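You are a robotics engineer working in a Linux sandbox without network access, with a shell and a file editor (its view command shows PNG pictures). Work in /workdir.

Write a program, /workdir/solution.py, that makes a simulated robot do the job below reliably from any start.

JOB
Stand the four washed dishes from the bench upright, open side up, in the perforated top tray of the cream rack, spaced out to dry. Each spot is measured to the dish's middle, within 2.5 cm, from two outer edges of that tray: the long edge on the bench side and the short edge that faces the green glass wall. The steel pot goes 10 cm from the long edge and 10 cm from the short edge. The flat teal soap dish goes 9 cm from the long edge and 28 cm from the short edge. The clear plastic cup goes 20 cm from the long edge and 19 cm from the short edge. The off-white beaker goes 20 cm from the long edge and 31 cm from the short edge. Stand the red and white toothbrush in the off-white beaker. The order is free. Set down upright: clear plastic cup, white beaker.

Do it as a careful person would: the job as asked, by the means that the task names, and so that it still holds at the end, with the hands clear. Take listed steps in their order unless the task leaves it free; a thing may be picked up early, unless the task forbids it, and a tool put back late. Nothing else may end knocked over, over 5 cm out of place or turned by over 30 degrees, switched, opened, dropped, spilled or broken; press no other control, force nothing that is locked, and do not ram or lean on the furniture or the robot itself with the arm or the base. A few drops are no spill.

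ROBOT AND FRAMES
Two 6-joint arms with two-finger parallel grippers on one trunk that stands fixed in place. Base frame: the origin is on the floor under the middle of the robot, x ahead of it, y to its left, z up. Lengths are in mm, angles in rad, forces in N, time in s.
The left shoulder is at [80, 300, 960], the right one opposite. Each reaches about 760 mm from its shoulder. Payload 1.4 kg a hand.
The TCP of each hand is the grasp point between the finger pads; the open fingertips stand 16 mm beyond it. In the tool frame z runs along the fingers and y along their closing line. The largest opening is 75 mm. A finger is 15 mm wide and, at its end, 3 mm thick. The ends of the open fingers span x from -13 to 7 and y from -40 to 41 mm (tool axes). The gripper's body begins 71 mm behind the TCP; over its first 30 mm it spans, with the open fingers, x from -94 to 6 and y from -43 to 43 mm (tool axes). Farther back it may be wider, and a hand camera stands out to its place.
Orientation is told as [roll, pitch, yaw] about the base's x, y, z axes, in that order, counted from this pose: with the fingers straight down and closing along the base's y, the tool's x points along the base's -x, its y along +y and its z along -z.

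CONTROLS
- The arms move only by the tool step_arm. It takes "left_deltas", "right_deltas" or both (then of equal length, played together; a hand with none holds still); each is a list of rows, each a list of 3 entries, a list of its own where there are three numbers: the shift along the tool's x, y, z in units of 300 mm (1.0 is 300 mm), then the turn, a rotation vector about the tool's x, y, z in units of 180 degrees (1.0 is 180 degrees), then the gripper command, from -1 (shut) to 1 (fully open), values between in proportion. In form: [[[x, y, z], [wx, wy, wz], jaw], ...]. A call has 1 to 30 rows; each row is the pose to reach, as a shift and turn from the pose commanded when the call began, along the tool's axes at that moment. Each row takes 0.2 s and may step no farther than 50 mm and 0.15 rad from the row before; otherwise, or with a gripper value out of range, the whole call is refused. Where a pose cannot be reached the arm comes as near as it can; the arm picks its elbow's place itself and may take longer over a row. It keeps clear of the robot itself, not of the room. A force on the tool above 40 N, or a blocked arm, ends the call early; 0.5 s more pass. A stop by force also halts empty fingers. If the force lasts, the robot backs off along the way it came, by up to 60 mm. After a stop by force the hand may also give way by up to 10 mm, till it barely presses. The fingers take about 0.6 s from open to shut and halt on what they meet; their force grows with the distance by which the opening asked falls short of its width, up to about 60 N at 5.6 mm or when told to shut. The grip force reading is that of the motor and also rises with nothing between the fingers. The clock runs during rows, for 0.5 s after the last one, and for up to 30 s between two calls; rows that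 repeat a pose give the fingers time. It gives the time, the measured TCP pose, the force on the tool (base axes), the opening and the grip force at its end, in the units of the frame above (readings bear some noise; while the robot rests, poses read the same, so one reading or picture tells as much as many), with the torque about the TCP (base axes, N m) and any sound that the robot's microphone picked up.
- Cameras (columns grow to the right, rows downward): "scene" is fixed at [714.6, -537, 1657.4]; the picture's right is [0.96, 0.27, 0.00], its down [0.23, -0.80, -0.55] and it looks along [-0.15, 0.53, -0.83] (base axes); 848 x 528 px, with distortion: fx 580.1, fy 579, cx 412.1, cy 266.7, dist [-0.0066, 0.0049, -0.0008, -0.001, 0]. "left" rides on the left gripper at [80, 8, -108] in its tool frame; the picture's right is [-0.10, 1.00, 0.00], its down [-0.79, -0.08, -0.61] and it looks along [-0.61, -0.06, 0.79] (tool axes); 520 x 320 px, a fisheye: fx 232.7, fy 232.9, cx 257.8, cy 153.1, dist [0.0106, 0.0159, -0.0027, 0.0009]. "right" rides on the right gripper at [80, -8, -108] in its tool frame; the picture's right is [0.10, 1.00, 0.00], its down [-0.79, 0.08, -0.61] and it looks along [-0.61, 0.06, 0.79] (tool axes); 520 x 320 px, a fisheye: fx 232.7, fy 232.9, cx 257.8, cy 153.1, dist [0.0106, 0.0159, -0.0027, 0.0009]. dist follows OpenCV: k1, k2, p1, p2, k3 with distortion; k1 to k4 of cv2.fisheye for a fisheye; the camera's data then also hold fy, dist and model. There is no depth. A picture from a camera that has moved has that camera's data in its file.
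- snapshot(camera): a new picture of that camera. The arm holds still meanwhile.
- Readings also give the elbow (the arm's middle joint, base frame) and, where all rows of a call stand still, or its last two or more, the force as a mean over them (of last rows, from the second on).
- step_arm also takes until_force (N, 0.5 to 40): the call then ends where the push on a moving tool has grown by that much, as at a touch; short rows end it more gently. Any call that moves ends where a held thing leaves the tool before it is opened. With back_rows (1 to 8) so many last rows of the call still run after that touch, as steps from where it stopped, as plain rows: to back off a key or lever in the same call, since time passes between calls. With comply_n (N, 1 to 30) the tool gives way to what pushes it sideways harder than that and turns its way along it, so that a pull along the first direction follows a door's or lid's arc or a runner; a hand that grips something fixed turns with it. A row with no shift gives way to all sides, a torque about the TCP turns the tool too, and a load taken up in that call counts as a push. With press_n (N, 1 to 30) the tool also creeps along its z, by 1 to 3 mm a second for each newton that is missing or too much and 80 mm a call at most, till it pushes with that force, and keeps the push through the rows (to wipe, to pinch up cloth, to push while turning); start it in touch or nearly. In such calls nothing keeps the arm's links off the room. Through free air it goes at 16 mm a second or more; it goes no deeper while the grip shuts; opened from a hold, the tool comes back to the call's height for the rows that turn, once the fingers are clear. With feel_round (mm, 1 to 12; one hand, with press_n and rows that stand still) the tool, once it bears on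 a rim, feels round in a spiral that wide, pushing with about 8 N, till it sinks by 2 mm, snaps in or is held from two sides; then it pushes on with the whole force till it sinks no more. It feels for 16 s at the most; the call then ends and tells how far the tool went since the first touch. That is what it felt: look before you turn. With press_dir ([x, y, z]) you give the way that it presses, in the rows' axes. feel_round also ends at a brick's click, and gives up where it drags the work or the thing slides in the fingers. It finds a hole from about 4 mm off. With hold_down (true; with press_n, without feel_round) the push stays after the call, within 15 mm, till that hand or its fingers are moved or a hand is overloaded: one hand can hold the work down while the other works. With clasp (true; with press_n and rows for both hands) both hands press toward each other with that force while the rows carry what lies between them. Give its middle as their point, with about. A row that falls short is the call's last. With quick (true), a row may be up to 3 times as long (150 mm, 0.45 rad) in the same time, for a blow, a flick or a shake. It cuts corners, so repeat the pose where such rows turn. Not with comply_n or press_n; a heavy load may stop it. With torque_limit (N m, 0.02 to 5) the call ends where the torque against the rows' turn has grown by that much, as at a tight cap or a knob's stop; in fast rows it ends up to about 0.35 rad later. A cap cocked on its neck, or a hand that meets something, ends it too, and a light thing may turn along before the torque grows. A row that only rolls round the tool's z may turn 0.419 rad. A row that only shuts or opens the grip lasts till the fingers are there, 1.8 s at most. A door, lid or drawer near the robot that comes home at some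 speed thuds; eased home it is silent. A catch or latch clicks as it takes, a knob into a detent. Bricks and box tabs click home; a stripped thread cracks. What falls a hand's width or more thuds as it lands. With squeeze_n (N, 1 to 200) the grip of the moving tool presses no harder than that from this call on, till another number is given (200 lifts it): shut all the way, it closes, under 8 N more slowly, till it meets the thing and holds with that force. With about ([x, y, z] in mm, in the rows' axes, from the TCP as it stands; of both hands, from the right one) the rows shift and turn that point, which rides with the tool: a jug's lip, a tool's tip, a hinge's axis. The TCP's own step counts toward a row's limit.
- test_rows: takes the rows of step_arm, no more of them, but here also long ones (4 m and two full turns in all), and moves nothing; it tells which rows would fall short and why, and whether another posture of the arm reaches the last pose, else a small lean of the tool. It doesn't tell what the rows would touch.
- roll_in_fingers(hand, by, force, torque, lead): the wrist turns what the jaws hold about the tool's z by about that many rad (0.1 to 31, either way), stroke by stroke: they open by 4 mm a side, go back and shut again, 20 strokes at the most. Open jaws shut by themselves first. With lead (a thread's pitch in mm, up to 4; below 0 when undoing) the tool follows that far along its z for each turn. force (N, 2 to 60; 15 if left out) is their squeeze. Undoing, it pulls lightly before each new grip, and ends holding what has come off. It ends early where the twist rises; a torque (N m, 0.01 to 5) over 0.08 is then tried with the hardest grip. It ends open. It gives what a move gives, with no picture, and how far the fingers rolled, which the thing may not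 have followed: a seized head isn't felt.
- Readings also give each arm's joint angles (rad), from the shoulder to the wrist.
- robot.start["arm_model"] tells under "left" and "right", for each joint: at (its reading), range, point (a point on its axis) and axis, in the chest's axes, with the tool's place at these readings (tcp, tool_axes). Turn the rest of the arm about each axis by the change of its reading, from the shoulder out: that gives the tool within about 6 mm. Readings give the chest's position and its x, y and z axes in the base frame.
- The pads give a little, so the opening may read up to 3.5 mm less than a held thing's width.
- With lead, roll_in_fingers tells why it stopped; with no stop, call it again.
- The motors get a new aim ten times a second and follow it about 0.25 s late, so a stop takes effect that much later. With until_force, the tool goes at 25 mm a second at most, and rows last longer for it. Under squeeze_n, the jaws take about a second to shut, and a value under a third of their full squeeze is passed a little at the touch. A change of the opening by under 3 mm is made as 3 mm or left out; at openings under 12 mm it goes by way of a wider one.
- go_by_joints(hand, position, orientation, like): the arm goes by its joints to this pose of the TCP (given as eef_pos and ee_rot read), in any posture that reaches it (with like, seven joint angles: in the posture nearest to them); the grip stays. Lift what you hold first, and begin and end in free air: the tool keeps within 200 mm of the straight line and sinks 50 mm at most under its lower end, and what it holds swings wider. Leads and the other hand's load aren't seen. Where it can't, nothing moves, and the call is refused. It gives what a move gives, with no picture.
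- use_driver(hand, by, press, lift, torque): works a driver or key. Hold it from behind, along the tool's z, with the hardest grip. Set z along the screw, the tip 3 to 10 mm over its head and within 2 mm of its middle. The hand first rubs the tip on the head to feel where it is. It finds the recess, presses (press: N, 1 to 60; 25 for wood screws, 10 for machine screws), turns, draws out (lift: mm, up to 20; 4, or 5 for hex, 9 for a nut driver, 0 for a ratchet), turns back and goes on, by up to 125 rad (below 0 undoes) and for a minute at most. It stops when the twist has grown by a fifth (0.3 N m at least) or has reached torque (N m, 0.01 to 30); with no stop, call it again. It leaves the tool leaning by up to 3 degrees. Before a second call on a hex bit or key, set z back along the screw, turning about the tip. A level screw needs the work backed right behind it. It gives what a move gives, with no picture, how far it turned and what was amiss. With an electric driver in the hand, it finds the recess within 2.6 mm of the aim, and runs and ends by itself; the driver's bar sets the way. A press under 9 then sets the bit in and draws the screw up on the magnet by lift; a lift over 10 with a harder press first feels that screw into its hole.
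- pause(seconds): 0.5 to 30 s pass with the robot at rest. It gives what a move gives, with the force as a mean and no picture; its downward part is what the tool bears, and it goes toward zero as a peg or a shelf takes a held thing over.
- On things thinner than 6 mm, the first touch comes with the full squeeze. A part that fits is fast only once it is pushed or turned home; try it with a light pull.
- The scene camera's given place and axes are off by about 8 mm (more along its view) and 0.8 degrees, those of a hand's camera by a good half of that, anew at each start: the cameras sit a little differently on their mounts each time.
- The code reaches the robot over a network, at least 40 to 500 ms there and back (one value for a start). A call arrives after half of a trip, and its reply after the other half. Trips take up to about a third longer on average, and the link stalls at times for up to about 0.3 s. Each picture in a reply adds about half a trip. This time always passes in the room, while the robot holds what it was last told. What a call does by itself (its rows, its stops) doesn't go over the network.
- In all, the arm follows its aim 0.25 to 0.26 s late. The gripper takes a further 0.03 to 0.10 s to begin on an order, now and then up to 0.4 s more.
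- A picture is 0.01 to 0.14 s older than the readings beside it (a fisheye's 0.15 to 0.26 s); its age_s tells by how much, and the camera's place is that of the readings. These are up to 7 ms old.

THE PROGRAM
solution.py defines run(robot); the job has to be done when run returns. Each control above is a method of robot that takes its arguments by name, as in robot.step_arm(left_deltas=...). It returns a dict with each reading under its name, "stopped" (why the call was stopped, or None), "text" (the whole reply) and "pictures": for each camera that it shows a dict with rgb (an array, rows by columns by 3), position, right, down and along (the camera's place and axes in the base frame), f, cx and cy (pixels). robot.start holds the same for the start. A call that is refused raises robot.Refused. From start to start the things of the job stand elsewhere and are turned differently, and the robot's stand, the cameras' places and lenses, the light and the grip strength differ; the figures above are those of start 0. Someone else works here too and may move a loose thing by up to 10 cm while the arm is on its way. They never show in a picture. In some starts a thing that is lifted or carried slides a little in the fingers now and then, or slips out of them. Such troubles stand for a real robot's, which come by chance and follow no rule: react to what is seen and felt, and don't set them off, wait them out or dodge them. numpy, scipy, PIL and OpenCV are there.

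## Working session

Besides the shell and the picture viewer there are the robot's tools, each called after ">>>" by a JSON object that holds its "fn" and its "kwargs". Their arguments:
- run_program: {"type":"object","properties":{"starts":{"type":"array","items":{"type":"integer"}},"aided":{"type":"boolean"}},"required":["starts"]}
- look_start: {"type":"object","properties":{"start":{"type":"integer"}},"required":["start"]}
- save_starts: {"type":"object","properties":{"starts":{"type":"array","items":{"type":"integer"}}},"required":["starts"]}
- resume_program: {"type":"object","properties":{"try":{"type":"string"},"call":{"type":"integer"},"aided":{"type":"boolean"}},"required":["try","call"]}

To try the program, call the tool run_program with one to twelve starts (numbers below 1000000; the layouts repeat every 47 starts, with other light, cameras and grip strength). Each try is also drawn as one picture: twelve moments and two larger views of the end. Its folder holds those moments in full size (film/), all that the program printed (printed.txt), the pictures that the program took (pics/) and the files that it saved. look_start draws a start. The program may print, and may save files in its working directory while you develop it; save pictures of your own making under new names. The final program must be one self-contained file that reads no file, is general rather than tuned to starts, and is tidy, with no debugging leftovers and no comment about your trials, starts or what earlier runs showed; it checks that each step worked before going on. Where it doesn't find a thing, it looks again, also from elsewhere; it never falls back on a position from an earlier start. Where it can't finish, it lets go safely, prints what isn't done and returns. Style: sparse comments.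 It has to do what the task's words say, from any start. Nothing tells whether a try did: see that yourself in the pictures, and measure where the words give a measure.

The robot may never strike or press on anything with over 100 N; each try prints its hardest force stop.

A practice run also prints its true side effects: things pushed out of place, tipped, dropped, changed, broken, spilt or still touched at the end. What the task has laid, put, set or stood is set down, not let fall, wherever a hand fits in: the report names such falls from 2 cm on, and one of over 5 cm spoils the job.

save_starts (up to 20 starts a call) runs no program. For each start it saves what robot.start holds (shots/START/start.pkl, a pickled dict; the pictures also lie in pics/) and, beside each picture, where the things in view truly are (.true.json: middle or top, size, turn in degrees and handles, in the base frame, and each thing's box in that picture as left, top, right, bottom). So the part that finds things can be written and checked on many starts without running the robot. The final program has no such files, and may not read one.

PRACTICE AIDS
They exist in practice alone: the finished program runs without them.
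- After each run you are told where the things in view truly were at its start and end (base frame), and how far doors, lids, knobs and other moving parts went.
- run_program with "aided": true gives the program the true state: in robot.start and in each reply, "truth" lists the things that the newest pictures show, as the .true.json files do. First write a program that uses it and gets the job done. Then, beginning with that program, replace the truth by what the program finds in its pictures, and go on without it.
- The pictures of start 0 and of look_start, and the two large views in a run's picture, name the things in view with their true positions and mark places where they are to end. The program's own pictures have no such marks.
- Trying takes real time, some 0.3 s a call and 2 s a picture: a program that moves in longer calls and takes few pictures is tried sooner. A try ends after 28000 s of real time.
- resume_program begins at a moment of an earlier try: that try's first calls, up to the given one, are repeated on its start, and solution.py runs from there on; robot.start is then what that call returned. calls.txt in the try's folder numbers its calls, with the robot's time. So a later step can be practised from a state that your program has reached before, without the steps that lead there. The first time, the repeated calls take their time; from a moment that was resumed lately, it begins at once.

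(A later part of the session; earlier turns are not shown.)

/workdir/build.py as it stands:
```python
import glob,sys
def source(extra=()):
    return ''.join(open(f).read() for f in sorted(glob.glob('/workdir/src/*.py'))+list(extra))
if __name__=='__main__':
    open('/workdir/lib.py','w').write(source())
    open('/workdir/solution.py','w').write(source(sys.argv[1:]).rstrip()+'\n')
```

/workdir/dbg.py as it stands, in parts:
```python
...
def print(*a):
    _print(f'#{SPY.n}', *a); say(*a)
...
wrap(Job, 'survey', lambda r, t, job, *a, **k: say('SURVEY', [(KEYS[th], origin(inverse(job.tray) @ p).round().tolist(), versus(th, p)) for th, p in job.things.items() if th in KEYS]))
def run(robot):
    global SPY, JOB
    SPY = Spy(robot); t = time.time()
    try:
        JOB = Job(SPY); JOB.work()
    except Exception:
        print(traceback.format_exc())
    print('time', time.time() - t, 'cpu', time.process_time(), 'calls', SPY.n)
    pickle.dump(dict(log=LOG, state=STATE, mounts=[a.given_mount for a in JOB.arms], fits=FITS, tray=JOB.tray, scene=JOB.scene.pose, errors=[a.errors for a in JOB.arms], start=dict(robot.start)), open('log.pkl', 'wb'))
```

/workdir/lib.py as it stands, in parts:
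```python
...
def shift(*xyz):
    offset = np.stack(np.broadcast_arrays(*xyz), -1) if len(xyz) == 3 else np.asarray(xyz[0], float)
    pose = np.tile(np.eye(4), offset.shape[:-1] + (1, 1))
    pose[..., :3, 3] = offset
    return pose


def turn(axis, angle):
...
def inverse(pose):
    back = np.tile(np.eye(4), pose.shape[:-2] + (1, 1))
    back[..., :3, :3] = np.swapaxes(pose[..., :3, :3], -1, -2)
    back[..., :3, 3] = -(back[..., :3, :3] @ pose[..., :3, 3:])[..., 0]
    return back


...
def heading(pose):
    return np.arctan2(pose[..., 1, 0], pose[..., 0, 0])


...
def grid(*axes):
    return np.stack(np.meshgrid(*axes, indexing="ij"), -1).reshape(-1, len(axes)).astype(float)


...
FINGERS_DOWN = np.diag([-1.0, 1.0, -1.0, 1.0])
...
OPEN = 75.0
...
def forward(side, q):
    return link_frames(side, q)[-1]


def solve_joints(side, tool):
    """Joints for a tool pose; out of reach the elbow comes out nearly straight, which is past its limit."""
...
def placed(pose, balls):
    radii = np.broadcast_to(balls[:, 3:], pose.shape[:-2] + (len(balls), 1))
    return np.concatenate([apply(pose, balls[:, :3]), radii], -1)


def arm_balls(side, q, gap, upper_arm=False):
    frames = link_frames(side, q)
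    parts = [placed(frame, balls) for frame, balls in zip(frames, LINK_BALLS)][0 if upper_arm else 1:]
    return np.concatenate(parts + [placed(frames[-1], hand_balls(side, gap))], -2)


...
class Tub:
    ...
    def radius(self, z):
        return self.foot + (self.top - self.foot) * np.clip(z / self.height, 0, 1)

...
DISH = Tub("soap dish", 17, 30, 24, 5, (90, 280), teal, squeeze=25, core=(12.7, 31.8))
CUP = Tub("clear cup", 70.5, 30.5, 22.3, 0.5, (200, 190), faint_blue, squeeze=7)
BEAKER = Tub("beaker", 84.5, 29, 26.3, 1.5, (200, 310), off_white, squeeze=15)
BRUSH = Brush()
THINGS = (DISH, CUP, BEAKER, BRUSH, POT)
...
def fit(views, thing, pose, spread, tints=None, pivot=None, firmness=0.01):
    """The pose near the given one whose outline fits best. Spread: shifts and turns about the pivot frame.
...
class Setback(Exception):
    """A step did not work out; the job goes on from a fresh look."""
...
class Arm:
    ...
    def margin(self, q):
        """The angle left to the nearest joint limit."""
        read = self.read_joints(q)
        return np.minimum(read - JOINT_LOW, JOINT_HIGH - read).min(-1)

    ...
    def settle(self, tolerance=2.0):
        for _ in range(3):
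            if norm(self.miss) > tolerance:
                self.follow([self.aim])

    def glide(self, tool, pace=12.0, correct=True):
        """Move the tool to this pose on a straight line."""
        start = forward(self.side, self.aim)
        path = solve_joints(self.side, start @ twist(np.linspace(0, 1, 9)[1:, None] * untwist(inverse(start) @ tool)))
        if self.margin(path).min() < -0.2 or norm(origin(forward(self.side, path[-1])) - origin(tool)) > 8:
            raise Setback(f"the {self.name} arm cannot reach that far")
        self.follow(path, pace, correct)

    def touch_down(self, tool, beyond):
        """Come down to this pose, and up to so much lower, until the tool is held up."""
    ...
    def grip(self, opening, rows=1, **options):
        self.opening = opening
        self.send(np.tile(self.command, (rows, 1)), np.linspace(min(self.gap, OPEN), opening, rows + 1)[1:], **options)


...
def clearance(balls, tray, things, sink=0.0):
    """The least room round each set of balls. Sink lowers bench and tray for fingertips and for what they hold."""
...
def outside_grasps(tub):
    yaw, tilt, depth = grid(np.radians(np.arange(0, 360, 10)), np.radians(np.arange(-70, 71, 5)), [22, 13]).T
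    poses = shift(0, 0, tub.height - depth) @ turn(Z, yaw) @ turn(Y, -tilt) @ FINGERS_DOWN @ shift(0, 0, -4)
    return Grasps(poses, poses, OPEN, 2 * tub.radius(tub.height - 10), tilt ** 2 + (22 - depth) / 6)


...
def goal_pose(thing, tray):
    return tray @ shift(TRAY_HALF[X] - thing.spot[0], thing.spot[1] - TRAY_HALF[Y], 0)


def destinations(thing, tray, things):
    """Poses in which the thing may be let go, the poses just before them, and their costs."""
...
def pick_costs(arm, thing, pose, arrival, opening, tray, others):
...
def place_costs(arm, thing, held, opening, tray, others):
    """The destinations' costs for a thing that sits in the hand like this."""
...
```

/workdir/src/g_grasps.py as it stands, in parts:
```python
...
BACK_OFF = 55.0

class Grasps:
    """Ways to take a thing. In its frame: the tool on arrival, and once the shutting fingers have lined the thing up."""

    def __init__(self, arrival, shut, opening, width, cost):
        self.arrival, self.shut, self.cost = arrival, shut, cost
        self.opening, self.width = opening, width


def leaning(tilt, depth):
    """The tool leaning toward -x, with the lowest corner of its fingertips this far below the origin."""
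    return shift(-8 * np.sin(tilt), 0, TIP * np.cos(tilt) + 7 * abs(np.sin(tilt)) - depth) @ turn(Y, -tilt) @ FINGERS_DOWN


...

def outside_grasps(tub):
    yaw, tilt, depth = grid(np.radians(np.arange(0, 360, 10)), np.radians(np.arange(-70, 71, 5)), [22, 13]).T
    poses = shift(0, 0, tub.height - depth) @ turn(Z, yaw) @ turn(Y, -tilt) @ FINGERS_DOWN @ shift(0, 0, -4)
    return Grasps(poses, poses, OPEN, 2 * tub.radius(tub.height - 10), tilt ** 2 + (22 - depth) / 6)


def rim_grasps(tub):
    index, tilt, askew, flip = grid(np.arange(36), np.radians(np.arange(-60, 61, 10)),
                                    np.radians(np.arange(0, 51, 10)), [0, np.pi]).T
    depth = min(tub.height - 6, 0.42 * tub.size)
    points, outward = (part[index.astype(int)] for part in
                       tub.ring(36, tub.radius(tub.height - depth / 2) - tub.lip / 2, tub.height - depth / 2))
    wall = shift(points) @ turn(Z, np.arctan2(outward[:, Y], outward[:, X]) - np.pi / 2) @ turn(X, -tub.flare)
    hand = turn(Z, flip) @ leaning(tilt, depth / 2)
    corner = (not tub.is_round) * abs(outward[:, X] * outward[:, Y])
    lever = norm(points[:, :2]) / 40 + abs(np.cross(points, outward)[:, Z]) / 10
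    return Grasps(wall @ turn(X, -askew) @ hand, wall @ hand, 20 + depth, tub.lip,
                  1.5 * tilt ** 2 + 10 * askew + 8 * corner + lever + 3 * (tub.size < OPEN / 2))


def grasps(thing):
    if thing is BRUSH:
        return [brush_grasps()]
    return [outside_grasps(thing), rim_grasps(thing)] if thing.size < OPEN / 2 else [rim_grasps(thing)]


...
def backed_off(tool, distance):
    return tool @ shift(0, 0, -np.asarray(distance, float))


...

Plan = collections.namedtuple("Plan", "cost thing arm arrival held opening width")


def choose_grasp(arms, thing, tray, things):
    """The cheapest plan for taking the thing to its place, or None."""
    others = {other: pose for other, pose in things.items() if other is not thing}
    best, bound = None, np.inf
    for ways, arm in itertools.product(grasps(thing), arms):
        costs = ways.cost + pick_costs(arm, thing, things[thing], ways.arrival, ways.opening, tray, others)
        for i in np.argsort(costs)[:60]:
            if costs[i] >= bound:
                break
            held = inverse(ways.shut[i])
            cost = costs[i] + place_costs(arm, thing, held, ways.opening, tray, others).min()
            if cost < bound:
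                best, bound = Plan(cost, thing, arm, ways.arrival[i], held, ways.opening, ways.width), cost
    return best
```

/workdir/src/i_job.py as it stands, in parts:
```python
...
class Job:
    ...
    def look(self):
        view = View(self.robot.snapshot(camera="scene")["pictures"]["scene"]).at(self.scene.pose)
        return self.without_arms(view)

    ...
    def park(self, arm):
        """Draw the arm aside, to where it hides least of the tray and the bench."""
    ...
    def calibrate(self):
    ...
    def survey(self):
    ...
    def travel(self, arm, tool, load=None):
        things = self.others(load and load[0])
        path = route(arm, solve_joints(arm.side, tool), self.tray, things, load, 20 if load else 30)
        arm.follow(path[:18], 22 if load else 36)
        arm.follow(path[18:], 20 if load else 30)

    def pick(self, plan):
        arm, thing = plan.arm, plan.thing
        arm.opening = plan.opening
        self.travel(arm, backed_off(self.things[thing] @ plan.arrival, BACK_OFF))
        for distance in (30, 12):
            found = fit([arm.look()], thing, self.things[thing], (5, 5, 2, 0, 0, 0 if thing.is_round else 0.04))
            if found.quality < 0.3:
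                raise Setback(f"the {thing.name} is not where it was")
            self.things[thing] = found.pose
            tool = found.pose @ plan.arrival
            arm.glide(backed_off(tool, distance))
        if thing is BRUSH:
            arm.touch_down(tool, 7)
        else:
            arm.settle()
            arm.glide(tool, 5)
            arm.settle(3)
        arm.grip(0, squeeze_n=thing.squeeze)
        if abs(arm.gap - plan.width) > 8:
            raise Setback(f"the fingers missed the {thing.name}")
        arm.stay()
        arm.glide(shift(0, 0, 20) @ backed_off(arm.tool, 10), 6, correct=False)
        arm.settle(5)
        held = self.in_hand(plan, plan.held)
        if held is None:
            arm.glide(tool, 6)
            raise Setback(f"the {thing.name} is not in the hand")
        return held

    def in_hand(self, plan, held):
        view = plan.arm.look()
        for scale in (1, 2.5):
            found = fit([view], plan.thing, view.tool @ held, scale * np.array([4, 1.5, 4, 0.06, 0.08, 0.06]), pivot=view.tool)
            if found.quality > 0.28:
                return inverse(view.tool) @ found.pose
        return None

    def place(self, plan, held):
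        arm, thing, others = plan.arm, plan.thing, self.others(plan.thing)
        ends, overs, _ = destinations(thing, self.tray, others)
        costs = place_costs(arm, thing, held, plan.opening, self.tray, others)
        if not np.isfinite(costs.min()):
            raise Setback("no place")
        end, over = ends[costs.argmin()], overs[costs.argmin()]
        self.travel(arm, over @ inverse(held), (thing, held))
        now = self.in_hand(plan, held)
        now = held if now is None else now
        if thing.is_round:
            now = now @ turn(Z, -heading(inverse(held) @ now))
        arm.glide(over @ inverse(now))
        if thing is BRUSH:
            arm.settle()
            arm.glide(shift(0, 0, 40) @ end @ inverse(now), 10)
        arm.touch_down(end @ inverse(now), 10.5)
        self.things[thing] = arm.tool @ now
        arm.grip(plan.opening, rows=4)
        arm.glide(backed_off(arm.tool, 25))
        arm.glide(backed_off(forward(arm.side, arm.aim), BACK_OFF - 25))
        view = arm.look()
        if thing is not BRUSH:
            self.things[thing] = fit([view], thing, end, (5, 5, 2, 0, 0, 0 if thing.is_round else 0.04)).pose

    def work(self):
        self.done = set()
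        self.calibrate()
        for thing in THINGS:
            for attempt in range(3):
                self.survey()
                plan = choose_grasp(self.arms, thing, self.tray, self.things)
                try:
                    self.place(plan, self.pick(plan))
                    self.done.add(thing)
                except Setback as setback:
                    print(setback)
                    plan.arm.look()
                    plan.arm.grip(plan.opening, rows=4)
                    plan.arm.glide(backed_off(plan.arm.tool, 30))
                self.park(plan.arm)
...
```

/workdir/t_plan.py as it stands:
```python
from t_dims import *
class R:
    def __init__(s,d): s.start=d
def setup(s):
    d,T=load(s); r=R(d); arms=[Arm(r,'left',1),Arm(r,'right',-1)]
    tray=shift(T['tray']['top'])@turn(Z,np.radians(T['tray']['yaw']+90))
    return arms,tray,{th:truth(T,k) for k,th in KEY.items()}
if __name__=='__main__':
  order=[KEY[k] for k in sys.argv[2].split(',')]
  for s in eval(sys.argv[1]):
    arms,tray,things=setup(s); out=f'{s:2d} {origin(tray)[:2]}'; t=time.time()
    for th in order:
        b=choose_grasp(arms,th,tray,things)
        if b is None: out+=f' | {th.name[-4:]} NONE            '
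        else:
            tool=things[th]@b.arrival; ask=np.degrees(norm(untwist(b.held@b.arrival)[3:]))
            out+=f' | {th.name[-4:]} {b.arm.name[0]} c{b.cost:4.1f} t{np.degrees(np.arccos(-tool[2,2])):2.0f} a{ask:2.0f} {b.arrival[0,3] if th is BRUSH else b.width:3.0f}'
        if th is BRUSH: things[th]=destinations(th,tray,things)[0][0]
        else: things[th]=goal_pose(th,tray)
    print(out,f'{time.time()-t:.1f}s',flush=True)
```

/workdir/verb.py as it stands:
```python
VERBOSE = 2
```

```bash
cd /workdir
python3 - <<'EOF'
p='/workdir/src/g_grasps.py'; s=open(p).read()
s=s.replace('''    yaw, tilt, depth = grid(np.radians(np.arange(0, 360, 10)), np.radians(np.arange(-70, 71, 5)), [22, 13]).T
    poses = shift(0, 0, tub.height - depth) @ turn(Z, yaw) @ turn(Y, -tilt) @ FINGERS_DOWN @ shift(0, 0, -4)
    return Grasps(poses, poses, OPEN, 2 * tub.radius(tub.height - 10), tilt ** 2 + (22 - depth) / 6)
''','''    yaw, tilt, depth, short = grid(np.radians(np.arange(0, 360, 10)), np.radians(np.arange(-70, 76, 5)), [22, 13], [4, 8, 12]).T
    poses = backed_off(shift(0, 0, tub.height - depth) @ turn(Z, yaw) @ turn(Y, -tilt) @ FINGERS_DOWN, short)
    return Grasps(poses, poses, OPEN, 2 * tub.radius(tub.height - 10), tilt ** 2 + (22 - depth) / 6 + (short - 4) ** 2 / 12)
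''')
s=s.replace("np.radians(np.arange(0, 51, 10)), [0, np.pi]).T","np.radians(np.arange(0, 51, 10) if tub.height < tub.size else [0]), [0, np.pi]).T")
s=s.replace("8 * corner","12 * corner")
open(p,'w').write(s)
p='/workdir/src/i_job.py'; s=open(p).read()
s=s.replace("found.quality < 0.3:","found.quality < 0.22:")
a=s.index("        for scale in (1, 2.5):"); b=s.index("    def place(")
s=s[:a]+'''        found = max((fit([view], plan.thing, view.tool @ held, scale * np.array([4, 1.5, 4, 0.06, 0.08, 0.06]), pivot=view.tool)
                     for scale in (1, 2.5)), key=lambda found: found.quality)
        return inverse(view.tool) @ found.pose if found.quality > 0.22 else None

'''+s[b:]
s=s.replace("                try:\n","                if plan is None:\n                    break\n                try:\n")
open(p,'w').write(s)
EOF
python3 build.py verb.py dbg.py; python3 t_plan.py "[24,17,6,11,34,30]" dish,cup,beaker,toothbrush,pot
```

```text
24 [440.   0.] | dish l c 3.4 t31 a10   5 |  cup r c 3.6 t65 a 0  59 | aker NONE             | rush r c 8.7 t45 a10 -76 |  pot r c 2.8 t50 a 0   2 1.1s
17 [440.   0.] | dish l c 5.1 t39 a20   5 |  cup r c 3.6 t65 a 0  59 | aker l c 4.2 t70 a 0  57 | rush r c 8.7 t45 a10 -76 |  pot r c 2.8 t50 a 0   2 0.9s
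 6 [440. -50.] | dish l c 1.6 t22 a 0   5 |  cup r c 3.2 t60 a 0  59 | aker l c 3.0 t65 a 0  57 | rush r c 2.3 t40 a 0 -75 |  pot r c 2.6 t40 a 0   2 1.3s
11 [440. -50.] | dish l c 5.1 t39 a20   5 |  cup r c 3.2 t60 a 0  59 | aker l c 0.4 t35 a 0  57 | rush r c 2.3 t40 a 0 -75 |  pot r c 2.6 t40 a 0   2 1.2s
34 [ 453. -170.] | dish r c13.2 t56 a10   5 |  cup r c 0.1 t20 a 0  59 | aker r c 1.3 t65 a 0  57 | rush r c 0.0 t30 a 0 -39 |  pot r c 1.7 t 4 a 0   2 1.4s
30 [453.  99.] | dish l c 1.7 t28 a 0   5 |  cup l c 0.5 t40 a 0  59 | aker l c 0.1 t15 a 0  57 | rush l c 0.0 t30 a 0 -39 |  pot l c 8.7 t45 a40   2 1.5s
```

```bash
cd /workdir && cat > t_24.py <<'EOF'
from t_plan import *
arms,tray,things=setup(24)
things[DISH]=goal_pose(DISH,tray); things[CUP]=goal_pose(CUP,tray)
th=BEAKER; others={k:v for k,v in things.items() if k is not th}; arm=arms[0]
w=outside_grasps(th); G=grid(np.arange(0,360,10),np.arange(-70,76,5),[22,13],[4,8,12])
tools=things[th]@w.arrival; q=solve_joints(1,tools); m=arm.margin(q)
c=pick_costs(arm,th,things[th],w.arrival,75,tray,others)
for i in np.argsort(-m)[:14]:
    pc=place_costs(arm,th,inverse(w.shut[i]),75,tray,others)
    ends,overs,_=destinations(th,tray,others); qq=solve_joints(1,ends@w.shut[i]); mm=arm.margin(qq); j=mm.argmax()
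    print(G[i],f'm {m[i]:.2f}',q[i].round(2).tolist(),'pick',c[i].round(1),'room',clearance(arm_balls(1,q[i],75),tray,others).round(),'place',pc.min().round(1),'pm',mm[j].round(2),clearance(arm_balls(1,qq[mm>0.02],75),tray,others).max(initial=-99).round())
EOF
python3 t_24.py
```

```text
[ 90. -50.  22.  12.] m -0.06 [-0.01, 1.43, 0.36, 1.34, -0.87, -1.59] pick inf room -14.0 place 2.8 pm 0.58 11.0
[ 90. -60.  13.  12.] m -0.06 [0.01, 1.46, 0.36, 1.33, -1.05, -1.56] pick inf room -12.0 place 7.7 pm 0.41 5.0
[ 90. -55.  22.   4.] m -0.06 [-0.01, 1.46, 0.36, 1.31, -0.96, -1.59] pick inf room -14.0 place inf pm 0.49 1.0
[ 90. -55.  22.   8.] m -0.06 [-0.01, 1.46, 0.36, 1.32, -0.96, -1.58] pick inf room -14.0 place 7.8 pm 0.49 4.0
[ 90. -55.  22.  12.] m -0.06 [-0.0, 1.45, 0.36, 1.33, -0.96, -1.57] pick inf room -14.0 place 5.1 pm 0.49 8.0
[ 90. -70.  13.  12.] m -0.06 [0.01, 1.51, 0.36, 1.32, -1.22, -1.53] pick inf room -13.0 place inf pm 0.26 -5.0
[ 90. -65.  22.   4.] m -0.06 [0.0, 1.5, 0.36, 1.28, -1.13, -1.57] pick inf room -14.0 place inf pm 0.33 -6.0
[ 90. -65.  22.   8.] m -0.06 [0.01, 1.5, 0.36, 1.3, -1.13, -1.56] pick inf room -13.0 place inf pm 0.33 -7.0
[ 90. -65.  22.  12.] m -0.06 [0.01, 1.5, 0.36, 1.31, -1.13, -1.54] pick inf room -15.0 place inf pm 0.33 -4.0
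[ 90. -50.  22.   8.] m -0.06 [-0.01, 1.44, 0.36, 1.33, -0.87, -1.59] pick inf room -15.0 place 5.1 pm 0.58 8.0
[80. 25. 22.  4.] m -0.06 [-0.27, 1.32, 0.36, 1.51, 0.43, -1.67] pick inf room -12.0 place 0.0 pm 0.93 38.0
[ 90. -50.  13.   4.] m -0.06 [-0.02, 1.43, 0.36, 1.33, -0.87, -1.6] pick inf room -14.0 place 5.1 pm 0.57 8.0
[ 90. -50.  13.   8.] m -0.06 [-0.01, 1.43, 0.36, 1.34, -0.87, -1.59] pick inf room -14.0 place 2.7 pm 0.58 12.0
[ 90. -60.  22.   8.] m -0.06 [0.0, 1.48, 0.36, 1.31, -1.05, -1.57] pick inf room -14.0 place inf pm 0.41 -2.0
```

```bash
cd /workdir && python3 - <<'EOF'
p='/workdir/src/g_grasps.py'; s=open(p).read()
a=s.index("class Grasps:"); b=s.index("def leaning(")
s=s[:a]+'''# Ways to take a thing. In its frame: the tool on arrival, and once the shutting fingers have lined the thing up.
# A grasp that is not firm only serves to draw a far thing nearer.
Grasps = collections.namedtuple("Grasps", "arrival shut opening width cost firm", defaults=[True])
Plan = collections.namedtuple("Plan", "cost thing arm arrival held opening width firm")


'''+s[b:]
s=s.replace('''Plan = collections.namedtuple("Plan", "cost thing arm arrival held opening width")


def choose''','def choose')
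s=s.replace("def outside_grasps(tub):","def outside_grasps(tub, shortfalls, firm):")
s=s.replace("[22, 13], [4, 8, 12]).T","[22, 13], shortfalls).T")
s=s.replace("""    return Grasps(poses, poses, OPEN, 2 * tub.radius(tub.height - 10), tilt ** 2 + (22 - depth) / 6 + (short - 4) ** 2 / 12)""",
"""    return Grasps(poses, poses, OPEN, 2 * tub.radius(tub.height - 10),
                  tilt ** 2 + (22 - depth) / 6 + (short - 4) ** 2 / 12, firm)""")
s=s.replace("""    return [outside_grasps(thing), rim_grasps(thing)] if thing.size < OPEN / 2 else [rim_grasps(thing)]""",
"""    if thing.size > OPEN / 2:
        return [rim_grasps(thing)]
    return [outside_grasps(thing, [4, 8, 12], True), rim_grasps(thing), outside_grasps(thing, [16, 20, 24], False)]""")
s=s.replace("cost = costs[i] + place_costs(arm, thing, held, ways.opening, tray, others).min()","cost = costs[i] + (place_costs(arm, thing, held, ways.opening, tray, others).min() if ways.firm else 5)")
s=s.replace("ways.opening, ways.width), cost","ways.opening, ways.width, ways.firm), cost")
open(p,'w').write(s)
p='/workdir/src/i_job.py'; s=open(p).read()
a=s.index("    def place("); b=s.index("def run(")
s=s[:a]+'''    def place(self, plan, held):
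        thing, others = plan.thing, self.others(plan.thing)
        ends, overs, _ = destinations(thing, self.tray, others)
        costs = place_costs(plan.arm, thing, held, plan.opening, self.tray, others)
        if not np.isfinite(costs.min()):
            raise Setback("no place")
        self.set_down(plan, held, ends[costs.argmin()], overs[costs.argmin()])

    def draw_nearer(self, plan, held):
        thing = plan.thing
        way = (self.things[thing] @ plan.arrival)[:3, Z] * [-1, -1, 0]
        ends = shift(np.outer([45, 35, 25, 15], way)) @ self.things[thing]
        room = clearance(placed(ends, thing.balls), self.tray, self.others(thing), sink=30)
        end = ends[np.minimum(room, 10).argmax()]
        self.set_down(plan, held, end, shift(0, 0, 15) @ end)

    def set_down(self, plan, held, end, over):
        arm, thing = plan.arm, plan.thing
        self.travel(arm, over @ inverse(held), (thing, held))
        now = self.in_hand(plan, held)
        now = held if now is None else now
        if thing.is_round:
            now = now @ turn(Z, -heading(inverse(held) @ now))
        arm.glide(over @ inverse(now))
        if thing is BRUSH:
            arm.settle()
            arm.glide(shift(0, 0, 40) @ end @ inverse(now), 10)
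        arm.touch_down(end @ inverse(now), 10.5)
        self.things[thing] = arm.tool @ now
        arm.grip(plan.opening, rows=4)
        arm.glide(backed_off(arm.tool, 25))
        arm.glide(backed_off(forward(arm.side, arm.aim), BACK_OFF - 25))
        view = arm.look()
        if thing is not BRUSH:
            self.things[thing] = fit([view], thing, end, (8, 8, 2, 0, 0, 0 if thing.is_round else 0.1)).pose

    def work(self):
        self.done = set()
        self.calibrate()
        for thing in THINGS:
            for attempt in range(4):
                self.survey()
                plan = choose_grasp(self.arms, thing, self.tray, self.things)
                if plan is None:
                    break
                try:
                    if plan.firm:
                        self.place(plan, self.pick(plan))
                        self.done.add(thing)
                    else:
                        self.draw_nearer(plan, self.pick(plan))
                except Setback as setback:
                    print(setback)
                    plan.arm.look()
                    plan.arm.grip(plan.opening, rows=4)
                    plan.arm.glide(backed_off(plan.arm.tool, 30))
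                self.park(plan.arm)
                if thing in self.done:
                    break
        self.survey()


'''+s[b:]
open(p,'w').write(s)
EOF
python3 build.py verb.py dbg.py; python3 t_plan.py "[24,17]" dish,cup,beaker,toothbrush,pot
```

```text
24 [440.   0.] | dish l c 3.4 t31 a10   5 |  cup r c 3.6 t65 a 0  59 | aker l c35.2 t75 a 0  57 | rush r c 8.7 t45 a10 -76 |  pot r c 2.8 t50 a 0   2 1.4s
17 [440.   0.] | dish l c 5.1 t39 a20   5 |  cup r c 3.6 t65 a 0  59 | aker l c 4.2 t70 a 0  57 | rush r c 8.7 t45 a10 -76 |  pot r c 2.8 t50 a 0   2 1.5s
```

>>> {"fn": "run_program", "kwargs": {"starts": [24,17,6,77,105,148,190,233,1,60], "aided": true}}

```text
start 24: the program ran to its end; ended at 360 s after 216 calls; force stops 0; side effects: none; picture: runs/011_start24/film.png
truly, at the start (base frame, mm): steel pot middle [728.0, -210.0, 826.0], turned -90.0 degrees; top rack tray top [440.0, 0.0, 820.0], turned -90.0 degrees; soap dish middle [707.0, 261.0, 808.0], turned -90.0 degrees; clear dosing cup middle [697.0, -60.0, 835.0], turned -90.0 degrees; white beaker middle [810.0, 128.0, 843.0], turned -41.0 degrees; old toothbrush middle [715.0, 3.0, 805.0], turned -90.0 degrees
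truly, at the end (base frame, mm): steel pot middle [476.0, -93.0, 846.0], turned -62.0 degrees; top rack tray top [440.0, 0.0, 820.0], turned -90.0 degrees; soap dish middle [488.0, 89.0, 828.0], turned -131.0 degrees; clear dosing cup middle [374.0, -7.0, 855.0], turned -59.0 degrees; white beaker middle [379.0, 118.0, 863.0], turned 11.0 degrees; old toothbrush middle [715.0, 3.0, 805.0], turned -90.0 degrees
truly, parts that move: frosted sliding door slides from 0 (shut) to 650 (open) mm: 650 at the start, 650 to 650 on the way, 650 at the end; green bench drawer slides from 0 (shut) to 330 (open) mm: 0 at the start, 0 to 0 on the way, 0 at the end; yellow bench drawer slides from 0 (shut) to 330 (open) mm: 0 at the start, 0 to 0 on the way, 0 at the end
#121 the beaker is not where it was
#156 the toothbrush is not where it was
#164 the toothbrush is not where it was
#172 the toothbrush is not where it was
#180 the toothbrush is not where it was
#216 time 435.2235929965973 cpu 40.625429118 calls 216

start 17: the program ran to its end; ended at 339 s after 178 calls; force stops 0; side effects: none; picture: runs/011_start17/film.png
truly, at the start (base frame, mm): steel pot middle [728.0, -210.0, 826.0], turned -90.0 degrees; top rack tray top [440.0, 0.0, 820.0], turned -90.0 degrees; soap dish middle [754.0, 308.0, 808.0], turned -90.0 degrees; clear dosing cup middle [697.0, -60.0, 835.0], turned -90.0 degrees; white beaker middle [759.0, 120.0, 843.0], turned -127.0 degrees; old toothbrush middle [715.0, 3.0, 805.0], turned -90.0 degrees
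truly, at the end (base frame, mm): steel pot middle [480.0, -94.0, 846.0], turned -53.0 degrees; top rack tray top [440.0, 0.0, 820.0], turned -90.0 degrees; soap dish middle [490.0, 87.0, 828.0], turned -90.0 degrees; clear dosing cup middle [378.0, 3.0, 855.0], turned -91.0 degrees; white beaker middle [377.0, 115.0, 863.0], turned 170.0 degrees; old toothbrush middle [715.0, 3.0, 805.0], turned -90.0 degrees
truly, parts that move: frosted sliding door slides from 0 (shut) to 650 (open) mm: 650 at the start, 650 to 650 on the way, 650 at the end; green bench drawer slides from 0 (shut) to 330 (open) mm: 0 at the start, 0 to 0 on the way, 0 at the end; yellow bench drawer slides from 0 (shut) to 330 (open) mm: 0 at the start, 0 to 0 on the way, 0 at the end
#120 the toothbrush is not where it was
#128 the toothbrush is not where it was
#136 the toothbrush is not where it was
#144 the toothbrush is not where it was
#178 time 385.89744758605957 cpu 33.523448191 calls 178

start 6: the program ran to its end; ended at 352 s after 220 calls; force stops 0; side effects: steel pot tipped; steel pot on the floor; steel pot was dropped, not set down; picture: runs/011_start6/film.png
truly, at the start (base frame, mm): steel pot middle [728.0, -260.0, 826.0], turned -90.0 degrees; top rack tray top [440.0, -50.0, 820.0], turned -90.0 degrees; soap dish middle [653.0, 245.0, 808.0], turned -90.0 degrees; clear dosing cup middle [697.0, -110.0, 835.0], turned -90.0 degrees; white beaker middle [718.0, 38.0, 843.0], turned 62.0 degrees; old toothbrush middle [715.0, -47.0, 805.0], turned -90.0 degrees
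truly, at the end (base frame, mm): steel pot middle [755.0, -112.0, 26.0], turned -127.0 degrees; top rack tray top [439.0, -80.0, 824.0], turned -100.0 degrees; soap dish middle [480.0, -9.0, 833.0], turned -144.0 degrees; clear dosing cup middle [404.0, -73.0, 858.0], turned -129.0 degrees; white beaker middle [426.0, 53.0, 865.0], turned 2.0 degrees; old toothbrush middle [369.0, -46.0, 827.0], turned -13.0 degrees
truly, parts that move: frosted sliding door slides from 0 (shut) to 650 (open) mm: 650 at the start, 650 to 650 on the way, 650 at the end; green bench drawer slides from 0 (shut) to 330 (open) mm: 0 at the start, 0 to 0 on the way, 0 at the end; yellow bench drawer slides from 0 (shut) to 330 (open) mm: 0 at the start, 0 to 0 on the way, 0 at the end
#132 the fingers missed the toothbrush
#193 the right arm was stopped: it fell short
#199 the right arm was stopped: it fell short
#207 the steel pot is not where it was
#215 the steel pot is not where it was
#220 time 450.28888630867004 cpu 35.948531171 calls 220

start 77: the program ran to its end; ended at 326 s after 193 calls; force stops 0; side effects: none; picture: runs/011_start77/film.png
truly, at the start (base frame, mm): steel pot middle [804.0, 154.0, 826.0], turned -45.0 degrees; top rack tray top [453.0, 99.0, 820.0], turned -45.0 degrees; soap dish middle [582.0, 542.0, 808.0], turned -45.0 degrees; clear dosing cup middle [677.0, 239.0, 835.0], turned -45.0 degrees; white beaker middle [542.0, 372.0, 843.0], turned -104.0 degrees; old toothbrush middle [645.0, 296.0, 805.0], turned -45.0 degrees; green bench drawer middle [533.0, 533.0, 669.0], slid to 0.0 (shut 0.0, open 330.0)
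truly, at the end (base frame, mm): steel pot middle [544.0, 59.0, 846.0], turned -113.0 degrees; top rack tray top [453.0, 99.0, 820.0], turned -45.0 degrees; soap dish middle [427.0, 191.0, 828.0], turned -44.0 degrees; clear dosing cup middle [408.0, 51.0, 855.0], turned -38.0 degrees; white beaker middle [327.0, 134.0, 863.0], turned -107.0 degrees; old toothbrush middle [336.0, 153.0, 904.0], turned 147.0 degrees; green bench drawer middle [533.0, 533.0, 669.0], slid to 0.0 (shut 0.0, open 330.0)
truly, parts that move: green bench drawer slides from 0 (shut) to 330 (open) mm: 0 at the start, 0 to 0 on the way, 0 at the end; yellow bench drawer slides from 0 (shut) to 330 (open) mm: 0 at the start, 0 to 0 on the way, 0 at the end
#193 time 397.290078163147 cpu 33.58523483 calls 193

start 105: the program ran to its end; ended at 349 s after 236 calls; force stops 0; side effects: none; picture: runs/011_start105/film.png
truly, at the start (base frame, mm): steel pot middle [728.0, -260.0, 826.0], turned -90.0 degrees; top rack tray top [440.0, -50.0, 820.0], turned -90.0 degrees; soap dish middle [773.0, 286.0, 808.0], turned -90.0 degrees; clear dosing cup middle [697.0, -110.0, 835.0], turned -90.0 degrees; white beaker middle [627.0, 85.0, 843.0], turned 12.0 degrees; old toothbrush middle [715.0, -47.0, 805.0], turned -90.0 degrees
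truly, at the end (base frame, mm): steel pot middle [477.0, -144.0, 846.0], turned -50.0 degrees; top rack tray top [440.0, -50.0, 820.0], turned -90.0 degrees; soap dish middle [490.0, 36.0, 828.0], turned -89.0 degrees; clear dosing cup middle [376.0, -49.0, 855.0], turned -95.0 degrees; white beaker middle [378.0, 66.0, 863.0], turned 7.0 degrees; old toothbrush middle [723.0, -53.0, 805.0], turned -73.0 degrees
truly, parts that move: green bench drawer slides from 0 (shut) to 330 (open) mm: 0 at the start, 0 to 0 on the way, 0 at the end; yellow bench drawer slides from 0 (shut) to 330 (open) mm: 0 at the start, 0 to 0 on the way, 0 at the end
#73 the fingers missed the clear cup
#147 the fingers missed the toothbrush
#164 the fingers missed the toothbrush
#181 the fingers missed the toothbrush
#199 the fingers missed the toothbrush
#236 time 422.0069456100464 cpu 38.45357142 calls 236

start 148: the program ran to its end; ended at 325 s after 181 calls; force stops 0; side effects: none; picture: runs/011_start148/film.png
truly, at the start (base frame, mm): steel pot middle [678.0, -260.0, 826.0], turned -90.0 degrees; top rack tray top [390.0, -50.0, 820.0], turned -90.0 degrees; soap dish middle [708.0, 211.0, 808.0], turned -90.0 degrees; clear dosing cup middle [647.0, -110.0, 835.0], turned -90.0 degrees; white beaker middle [703.0, 34.0, 843.0], turned 105.0 degrees; old toothbrush middle [665.0, -47.0, 805.0], turned -90.0 degrees; yellow bench drawer middle [754.0, -347.0, 669.0], slid to 0.0 (shut 0.0, open 330.0); green bench drawer middle [754.0, 200.0, 669.0], slid to 0.0 (shut 0.0, open 330.0)
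truly, at the end (base frame, mm): steel pot middle [426.0, -143.0, 846.0], turned -52.0 degrees; top rack tray top [390.0, -50.0, 820.0], turned -90.0 degrees; soap dish middle [441.0, 37.0, 828.0], turned -89.0 degrees; clear dosing cup middle [322.0, -50.0, 855.0], turned -65.0 degrees; white beaker middle [319.0, 72.0, 863.0], turned 90.0 degrees; old toothbrush middle [305.0, 53.0, 902.0], turned 75.0 degrees
truly, parts that move: yellow bench drawer slides from 0 (shut) to 330 (open) mm: 0 at the start, 0 to 0 on the way, 0 at the end; green bench drawer slides from 0 (shut) to 330 (open) mm: 0 at the start, 0 to 0 on the way, 0 at the end
#181 time 401.45207262039185 cpu 34.294759391 calls 181

start 190: the program ran to its end; ended at 365 s after 207 calls; force stops 0; side effects: none; picture: runs/011_start190/film.png
truly, at the start (base frame, mm): steel pot middle [678.0, -160.0, 826.0], turned -90.0 degrees; top rack tray top [390.0, 50.0, 820.0], turned -90.0 degrees; soap dish middle [632.0, 163.0, 808.0], turned -90.0 degrees; clear dosing cup middle [647.0, -10.0, 835.0], turned -90.0 degrees; white beaker middle [747.0, 166.0, 843.0], turned 177.0 degrees; old toothbrush middle [665.0, 53.0, 805.0], turned -90.0 degrees; green bench drawer middle [754.0, 300.0, 669.0], slid to 0.0 (shut 0.0, open 330.0); yellow bench drawer middle [754.0, -247.0, 669.0], slid to 0.0 (shut 0.0, open 330.0)
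truly, at the end (base frame, mm): steel pot middle [424.0, -42.0, 846.0], turned -137.0 degrees; top rack tray top [390.0, 50.0, 820.0], turned -90.0 degrees; soap dish middle [435.0, 136.0, 828.0], turned -89.0 degrees; clear dosing cup middle [326.0, 45.0, 855.0], turned -121.0 degrees; white beaker middle [328.0, 161.0, 863.0], turned 98.0 degrees; old toothbrush middle [312.0, 145.0, 903.0], turned -3.0 degrees
truly, parts that move: green bench drawer slides from 0 (shut) to 330 (open) mm: 0 at the start, 0 to 0 on the way, 0 at the end; yellow bench drawer slides from 0 (shut) to 330 (open) mm: 0 at the start, 0 to 0 on the way, 0 at the end; frosted sliding door slides from 0 (shut) to 650 (open) mm: 650 at the start, 650 to 650 on the way, 650 at the end
#97 the beaker is not where it was
#174 STOPPED stopped in row 5 (right hand): the held thing left the tool; the commanded pose is now the measured one
#174 the right arm was stopped: stopped in row 5 (right hand): the held thing left the tool; the commanded pose is now the measured one
#207 time 448.8172447681427 cpu 39.797144598 calls 207

start 233: the program ran to its end; ended at 340 s after 183 calls; force stops 0; side effects: none; picture: runs/011_start233/film.png
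truly, at the start (base frame, mm): steel pot middle [804.0, 154.0, 826.0], turned -45.0 degrees; top rack tray top [453.0, 99.0, 820.0], turned -45.0 degrees; soap dish middle [567.0, 563.0, 808.0], turned -45.0 degrees; clear dosing cup middle [677.0, 239.0, 835.0], turned -45.0 degrees; white beaker middle [600.0, 406.0, 843.0], turned 19.0 degrees; old toothbrush middle [645.0, 296.0, 805.0], turned -45.0 degrees; green bench drawer middle [533.0, 533.0, 669.0], slid to 0.0 (shut 0.0, open 330.0)
truly, at the end (base frame, mm): steel pot middle [542.0, 59.0, 846.0], turned -119.0 degrees; top rack tray top [453.0, 99.0, 820.0], turned -45.0 degrees; soap dish middle [428.0, 192.0, 828.0], turned -44.0 degrees; clear dosing cup middle [410.0, 53.0, 855.0], turned -46.0 degrees; white beaker middle [325.0, 137.0, 863.0], turned 20.0 degrees; old toothbrush middle [313.0, 117.0, 903.0], turned -6.0 degrees; green bench drawer middle [533.0, 533.0, 669.0], slid to 0.0 (shut 0.0, open 330.0)
truly, parts that move: green bench drawer slides from 0 (shut) to 330 (open) mm: 0 at the start, 0 to 0 on the way, 0 at the end; yellow bench drawer slides from 0 (shut) to 330 (open) mm: 0 at the start, 0 to 0 on the way, 0 at the end
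#183 time 394.79071140289307 cpu 32.026238097 calls 183

start 1: the program ran to its end; ended at 369 s after 180 calls; force stops 0; side effects: none; picture: runs/011_start1/film.png
truly, at the start (base frame, mm): steel pot middle [678.0, -160.0, 826.0], turned -90.0 degrees; top rack tray top [390.0, 50.0, 820.0], turned -90.0 degrees; soap dish middle [788.0, 324.0, 808.0], turned -90.0 degrees; clear dosing cup middle [647.0, -10.0, 835.0], turned -90.0 degrees; white beaker middle [631.0, 159.0, 843.0], turned -79.0 degrees; old toothbrush middle [665.0, 53.0, 805.0], turned -90.0 degrees; green bench drawer middle [754.0, 300.0, 669.0], slid to 0.0 (shut 0.0, open 330.0); yellow bench drawer middle [754.0, -247.0, 669.0], slid to 0.0 (shut 0.0, open 330.0)
truly, at the end (base frame, mm): steel pot middle [425.0, -41.0, 846.0], turned -49.0 degrees; top rack tray top [390.0, 50.0, 820.0], turned -90.0 degrees; soap dish middle [437.0, 136.0, 828.0], turned -89.0 degrees; clear dosing cup middle [328.0, 46.0, 855.0], turned -119.0 degrees; white beaker middle [332.0, 164.0, 863.0], turned -71.0 degrees; old toothbrush middle [323.0, 180.0, 905.0], turned 146.0 degrees
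truly, parts that move: green bench drawer slides from 0 (shut) to 330 (open) mm: 0 at the start, 0 to 0 on the way, 0 at the end; yellow bench drawer slides from 0 (shut) to 330 (open) mm: 0 at the start, 0 to 0 on the way, 0 at the end; frosted sliding door slides from 0 (shut) to 650 (open) mm: 650 at the start, 650 to 650 on the way, 650 at the end
#91 the beaker is not where it was
#180 time 431.37363934516907 cpu 38.217016445 calls 180

start 60: the program ran to its end; ended at 334 s after 183 calls; force stops 0; side effects: brush cup tipped; picture: runs/011_start60/film.png
truly, at the start (base frame, mm): steel pot middle [678.0, -260.0, 826.0], turned -90.0 degrees; top rack tray top [390.0, -50.0, 820.0], turned -90.0 degrees; soap dish middle [784.0, 208.0, 808.0], turned -90.0 degrees; clear dosing cup middle [647.0, -110.0, 835.0], turned -90.0 degrees; white beaker middle [679.0, 45.0, 843.0], turned 147.0 degrees; old toothbrush middle [665.0, -47.0, 805.0], turned -90.0 degrees; yellow bench drawer middle [754.0, -347.0, 669.0], slid to 0.0 (shut 0.0, open 330.0); green bench drawer middle [754.0, 200.0, 669.0], slid to 0.0 (shut 0.0, open 330.0)
truly, at the end (base frame, mm): steel pot middle [427.0, -141.0, 846.0], turned -31.0 degrees; top rack tray top [390.0, -50.0, 820.0], turned -90.0 degrees; soap dish middle [438.0, 37.0, 828.0], turned -89.0 degrees; clear dosing cup middle [326.0, -43.0, 855.0], turned -89.0 degrees; white beaker middle [347.0, 58.0, 849.0], turned 143.0 degrees; old toothbrush middle [286.0, 56.0, 865.0], turned 111.0 degrees
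truly, parts that move: yellow bench drawer slides from 0 (shut) to 330 (open) mm: 0 at the start, 0 to 0 on the way, 0 at the end; green bench drawer slides from 0 (shut) to 330 (open) mm: 0 at the start, 0 to 0 on the way, 0 at the end
#183 time 410.43084931373596 cpu 35.197266867 calls 183
```

```bash
cd /workdir && awk -F'[# ]' '$2>=120 && $2<=201' runs/011_start6/dbg.txt | grep -v SURVEY | cut -c1-135 | awk -F'[# ]' '($2>=133 && $2<=146) || $2>=150 || !/send/'
```

```text
#120 PLAN toothbrush ('right', 'cost 2.4 tilt 40 askew 0', [-75.0, 0.0, 17.0])
#123 fit toothbrush q 0.31 seen 15 moved [8.8 0.9 1.9 0.  0.  0.7] err [7.1 0.7 1.9] tilt 90/90
#125 fit toothbrush q 0.30 seen 15 moved [ 1.2 -2.2  0.5  0.   0.   0.2] err [ 8.3 -1.4  2.4] tilt 90/90
#131 down [ 0.1  0.8 -1.7]
#132 grip 0 gap 14.6 F 26.1 miss [-0.2  0.7  0.2]
#132 the fingers missed the toothbrush
#134    send 4 miss [-0.2 -1.2  0.6] F [-9.3, -4.0, 2.0] gap 34.3
#134 grip 34 gap 34.3 F 0.0 miss [-0.2 -1.2  0.6]
#135    send 5 miss [ 0.8  1.1 -3.7] F [0.2, 0.0, -1.2] gap 34.3
#136    send 18 miss [ 3.1 -0.7  0.8] F [3.0, -1.2, 3.5] gap 34.3
#137 PLAN toothbrush ('right', 'cost 2.4 tilt 40 askew 0', [-75.0, 0.0, 17.0])
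#138    send 12 miss [-0.6 -1.8 -0.5] F [-8.8, -1.9, -1.4] gap 34.3
#139    send 6 miss [-1.4  1.8 -0.3] F [-11.8, -6.9, 0.6] gap 34.3
#140 fit toothbrush q 0.29 seen 15 moved [5.1 0.6 2.9 0.  0.  0.6] err [ 3.8 -0.1  2.9] tilt 90/90
#141    send 3 miss [1.1 0.1 2.8] F [-13.9, -5.3, -0.3] gap 34.3
#142 fit toothbrush q 0.30 seen 15 moved [ 1.1 -2.   0.2  0.   0.  -0.1] err [ 5.  -2.1  3.1] tilt 90/90
#143    send 2 miss [-0.2  0.7  1.6] F [-8.3, -5.6, 0.9] gap 34.3
#144    send 2 miss [ 0.2 -0.8  0.2] F [-9.5, -4.0, 0.3] gap 34.3
#145    send 3 miss [ 0.1 -0.7 -1.4] F [-2.6, -0.6, 0.8] gap 34.3
#146    send 1 miss [ 0.4 -0.8  0.6] F [-2.3, -0.6, 2.3] gap 34.3
#148 down [ 0.5 -1.  -2.7]
#149 grip 0 gap 13.8 F 25.7 miss [0.3 1.2 0.6]
#150    send 8 miss [ 0.1 -1.  -3.9] F [6.3, 2.9, -1.9] gap 13.8
#151 fit toothbrush q 0.35 seen 7 moved [-0.   0.3  2.1  1.3  0.8 -1.1] err [2.9 2.9 3.9] tilt 89/89
#151 fit toothbrush q 0.37 seen 6 moved [ -4.1  -5.8 -26.5 -13.1  18.6   3.4] err [  0.1  -2.3 -25.8] tilt 89/71
#152    send 26 miss [-2.5 -1.4 -0.3] F [3.7, 7.3, 2.9] gap 13.8
#153    send 11 miss [-0.  -0.5 -0.2] F [0.9, 0.9, -0.4] gap 13.8
#154 fit toothbrush q 0.43 seen 14 moved [ -3.5   3.7 -10.7   1.7   6.9   2. ] err [36.9 -5.   4.1] tilt 14/22
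#154 fit toothbrush q 0.47 seen 4 moved [-1.8  0.1 11.5  3.4 -5.6  0. ] err [15.2 -0.9 -1. ] tilt 14/14
#155    send 3 miss [-0.8 -0.4  0.9] F [0.9, 4.7, 1.6] gap 13.8
#156    send 7 miss [-0.4 -0.1  3.3] F [-0.8, 2.1, 3.3] gap 13.8
#157    send 5 miss [ 0.2 -1.3  0.2] F [-1.9, 1.1, 2.2] gap 13.8
#158    send 2 miss [-0.  -1.5  0.3] F [-1.6, 0.7, 1.2] gap 13.8
#159    send 1 miss [ 0.1 -0.6  1.5] F [0.5, -0.1, 1.6] gap 13.8
#160    send 1 miss [ 0.3 -0.5  4.6] F [-0.8, -0.3, 4.1] gap 13.8
#161    send 1 miss [ 0.1 -0.1  0.3] F [0.0, -0.6, 1.9] gap 13.8
#161 down [ 0.4 -0.6 -2.1]
#162    send 4 miss [ 0.2 -0.6 -0.3] F [-0.2, -0.9, 1.4] gap 33.8
#162 grip 34 gap 33.8 F 0.1 miss [ 0.2 -0.6 -0.3]
#163    send 3 miss [ 0.1  1.3 -2.1] F [0.2, -3.3, -2.2] gap 33.8
#164    send 3 miss [-0.4 -1.2  0.2] F [1.7, 3.0, -2.6] gap 33.8
#166    send 27 miss [ 0.5 -1.5  1.4] F [2.3, -0.5, -0.8] gap 33.8
#167 PLAN steel pot ('right', 'cost 2.4 tilt 40 askew 0', [-51.0, 43.0, 40.0])
#168    send 10 miss [-0.9 -0.1  2.2] F [-5.2, 0.5, -0.4] gap 48.9
#169    send 5 miss [ 2.  -0.8  1.3] F [-0.4, -0.4, 0.3] gap 48.9
#170 fit steel pot q 0.39 seen 22 moved [-2.5 -0.4 -2.2  0.   0.   0. ] err [-3.2  0.2 -2.4] tilt 0/0
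#171    send 3 miss [3.2 1.4 5.1] F [-3.0, 0.0, 1.8] gap 48.9
#172 fit steel pot q 0.38 seen 22 moved [ 0.3  0.4 -0.5  0.   0.   0. ] err [-3.   0.6 -2.9] tilt 0/0
#173    send 2 miss [-0.8  0.4 -2.2] F [-4.7, 0.2, 0.9] gap 48.9
#174    send 1 miss [2.  1.1 1.5] F [-8.9, -0.8, 0.1] gap 48.9
#175    send 1 miss [2.3 0.4 1.2] F [5.1, -0.6, 0.5] gap 48.9
#176    send 1 miss [ -4.4  -0.7 -10. ] F [-8.6, -0.5, -0.6] gap 48.9
#177    send 5 miss [-3.2  1.3 -7.4] F [-8.5, 0.0, -0.4] gap 48.9
#178    send 1 miss [-0.1  0.5 -2.2] F [-10.3, -0.8, -0.2] gap 48.9
#179    send 1 miss [ 3.3 -0.2  0.8] F [3.8, 1.3, 1.4] gap 6.8
#179 grip 0 gap 6.8 F 52.9 miss [ 3.3 -0.2  0.8]
#180    send 8 miss [ -7.1   0.7 -19.3] F [12.0, 0.4, -3.4] gap 6.8
#181    send 1 miss [ 4.  -4.5 16.6] F [15.0, 1.1, 0.9] gap 3.8
#182    send 1 miss [ 6.4 -1.5 17.3] F [-14.0, -1.2, -0.7] gap 3.8
#183    send 1 miss [5.8 1.  8. ] F [6.3, 0.3, 3.3] gap 4.1
#184 fit steel pot q 0.35 seen 12 moved [ -7.8 -13.6   2.7  -3.3  -0.8  -6.8] err [-10.3 -15.8  33.2] tilt 6/5
#184 fit steel pot q 0.44 seen 9 moved [-17.2 -12.9   7.8  -2.4   4.   -6.9] err [-17.8 -15.6  38. ] tilt 6/3
#185    send 11 miss [ -4.7  -3.3 -14. ] F [10.4, 1.4, -1.5] gap 2.4
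#186    send 6 miss [21.5 -1.6 16. ] F [8.4, -1.3, 1.3] gap 2.4
#187 fit steel pot q 0.27 seen 11 moved [-2.9  1.3 -7.   0.7  4.4 -3.3] err [-127.   -25.3   70.3] tilt 31/3
#187 fit steel pot q 0.38 seen 13 moved [ -7.7  10.8 -18.1   9.   12.8   7.7] err [-130.3  -20.8   57.8] tilt 31/9
#188    send 8 miss [16.3  4.1 16.3] F [11.6, 1.3, -0.1] gap 2.4
#189    send 4 miss [19.1  5.4 26.1] F [4.8, -0.4, 7.3] gap 2.4
#190    send 1 miss [21.6  6.3 21. ] F [3.5, -1.7, 10.8] gap 2.4
#191    send 1 miss [22.8  6.2 20. ] F [1.9, -2.7, 12.5] gap 2.4
#192    send 1 miss [24.7  6.1 19.7] F [2.0, -2.1, 15.5] gap 2.4
#193 the right arm was stopped: it fell short
#195 TEXT ['heard: thud, thud, thud']
#195    send 4 miss [11.2 -0.1 12.6] F [3.6, -4.4, 15.5] gap 47.0
#195 grip 48.56 gap 47.0 F 0.0 miss [11.2 -0.1 12.6]
#196    send 3 miss [ 7.2  9.  -9.2] F [12.6, 6.5, 1.5] gap 47.0
#197    send 19 miss [-25.6  16.8 -11.8] F [-0.6, 0.6, -3.0] gap 48.3
#198 PLAN steel pot ('right', 'cost 2.3 tilt 30 askew 0', [2.0, -67.0, 41.0])
#199 the right arm was stopped: it fell short
#201    send 4 miss [0.2 0.2 0.4] F [-5.5, -0.1, -1.5] gap 48.3
#201 grip 48.56 gap 48.3 F 0.1 miss [0.2 0.2 0.4]
```

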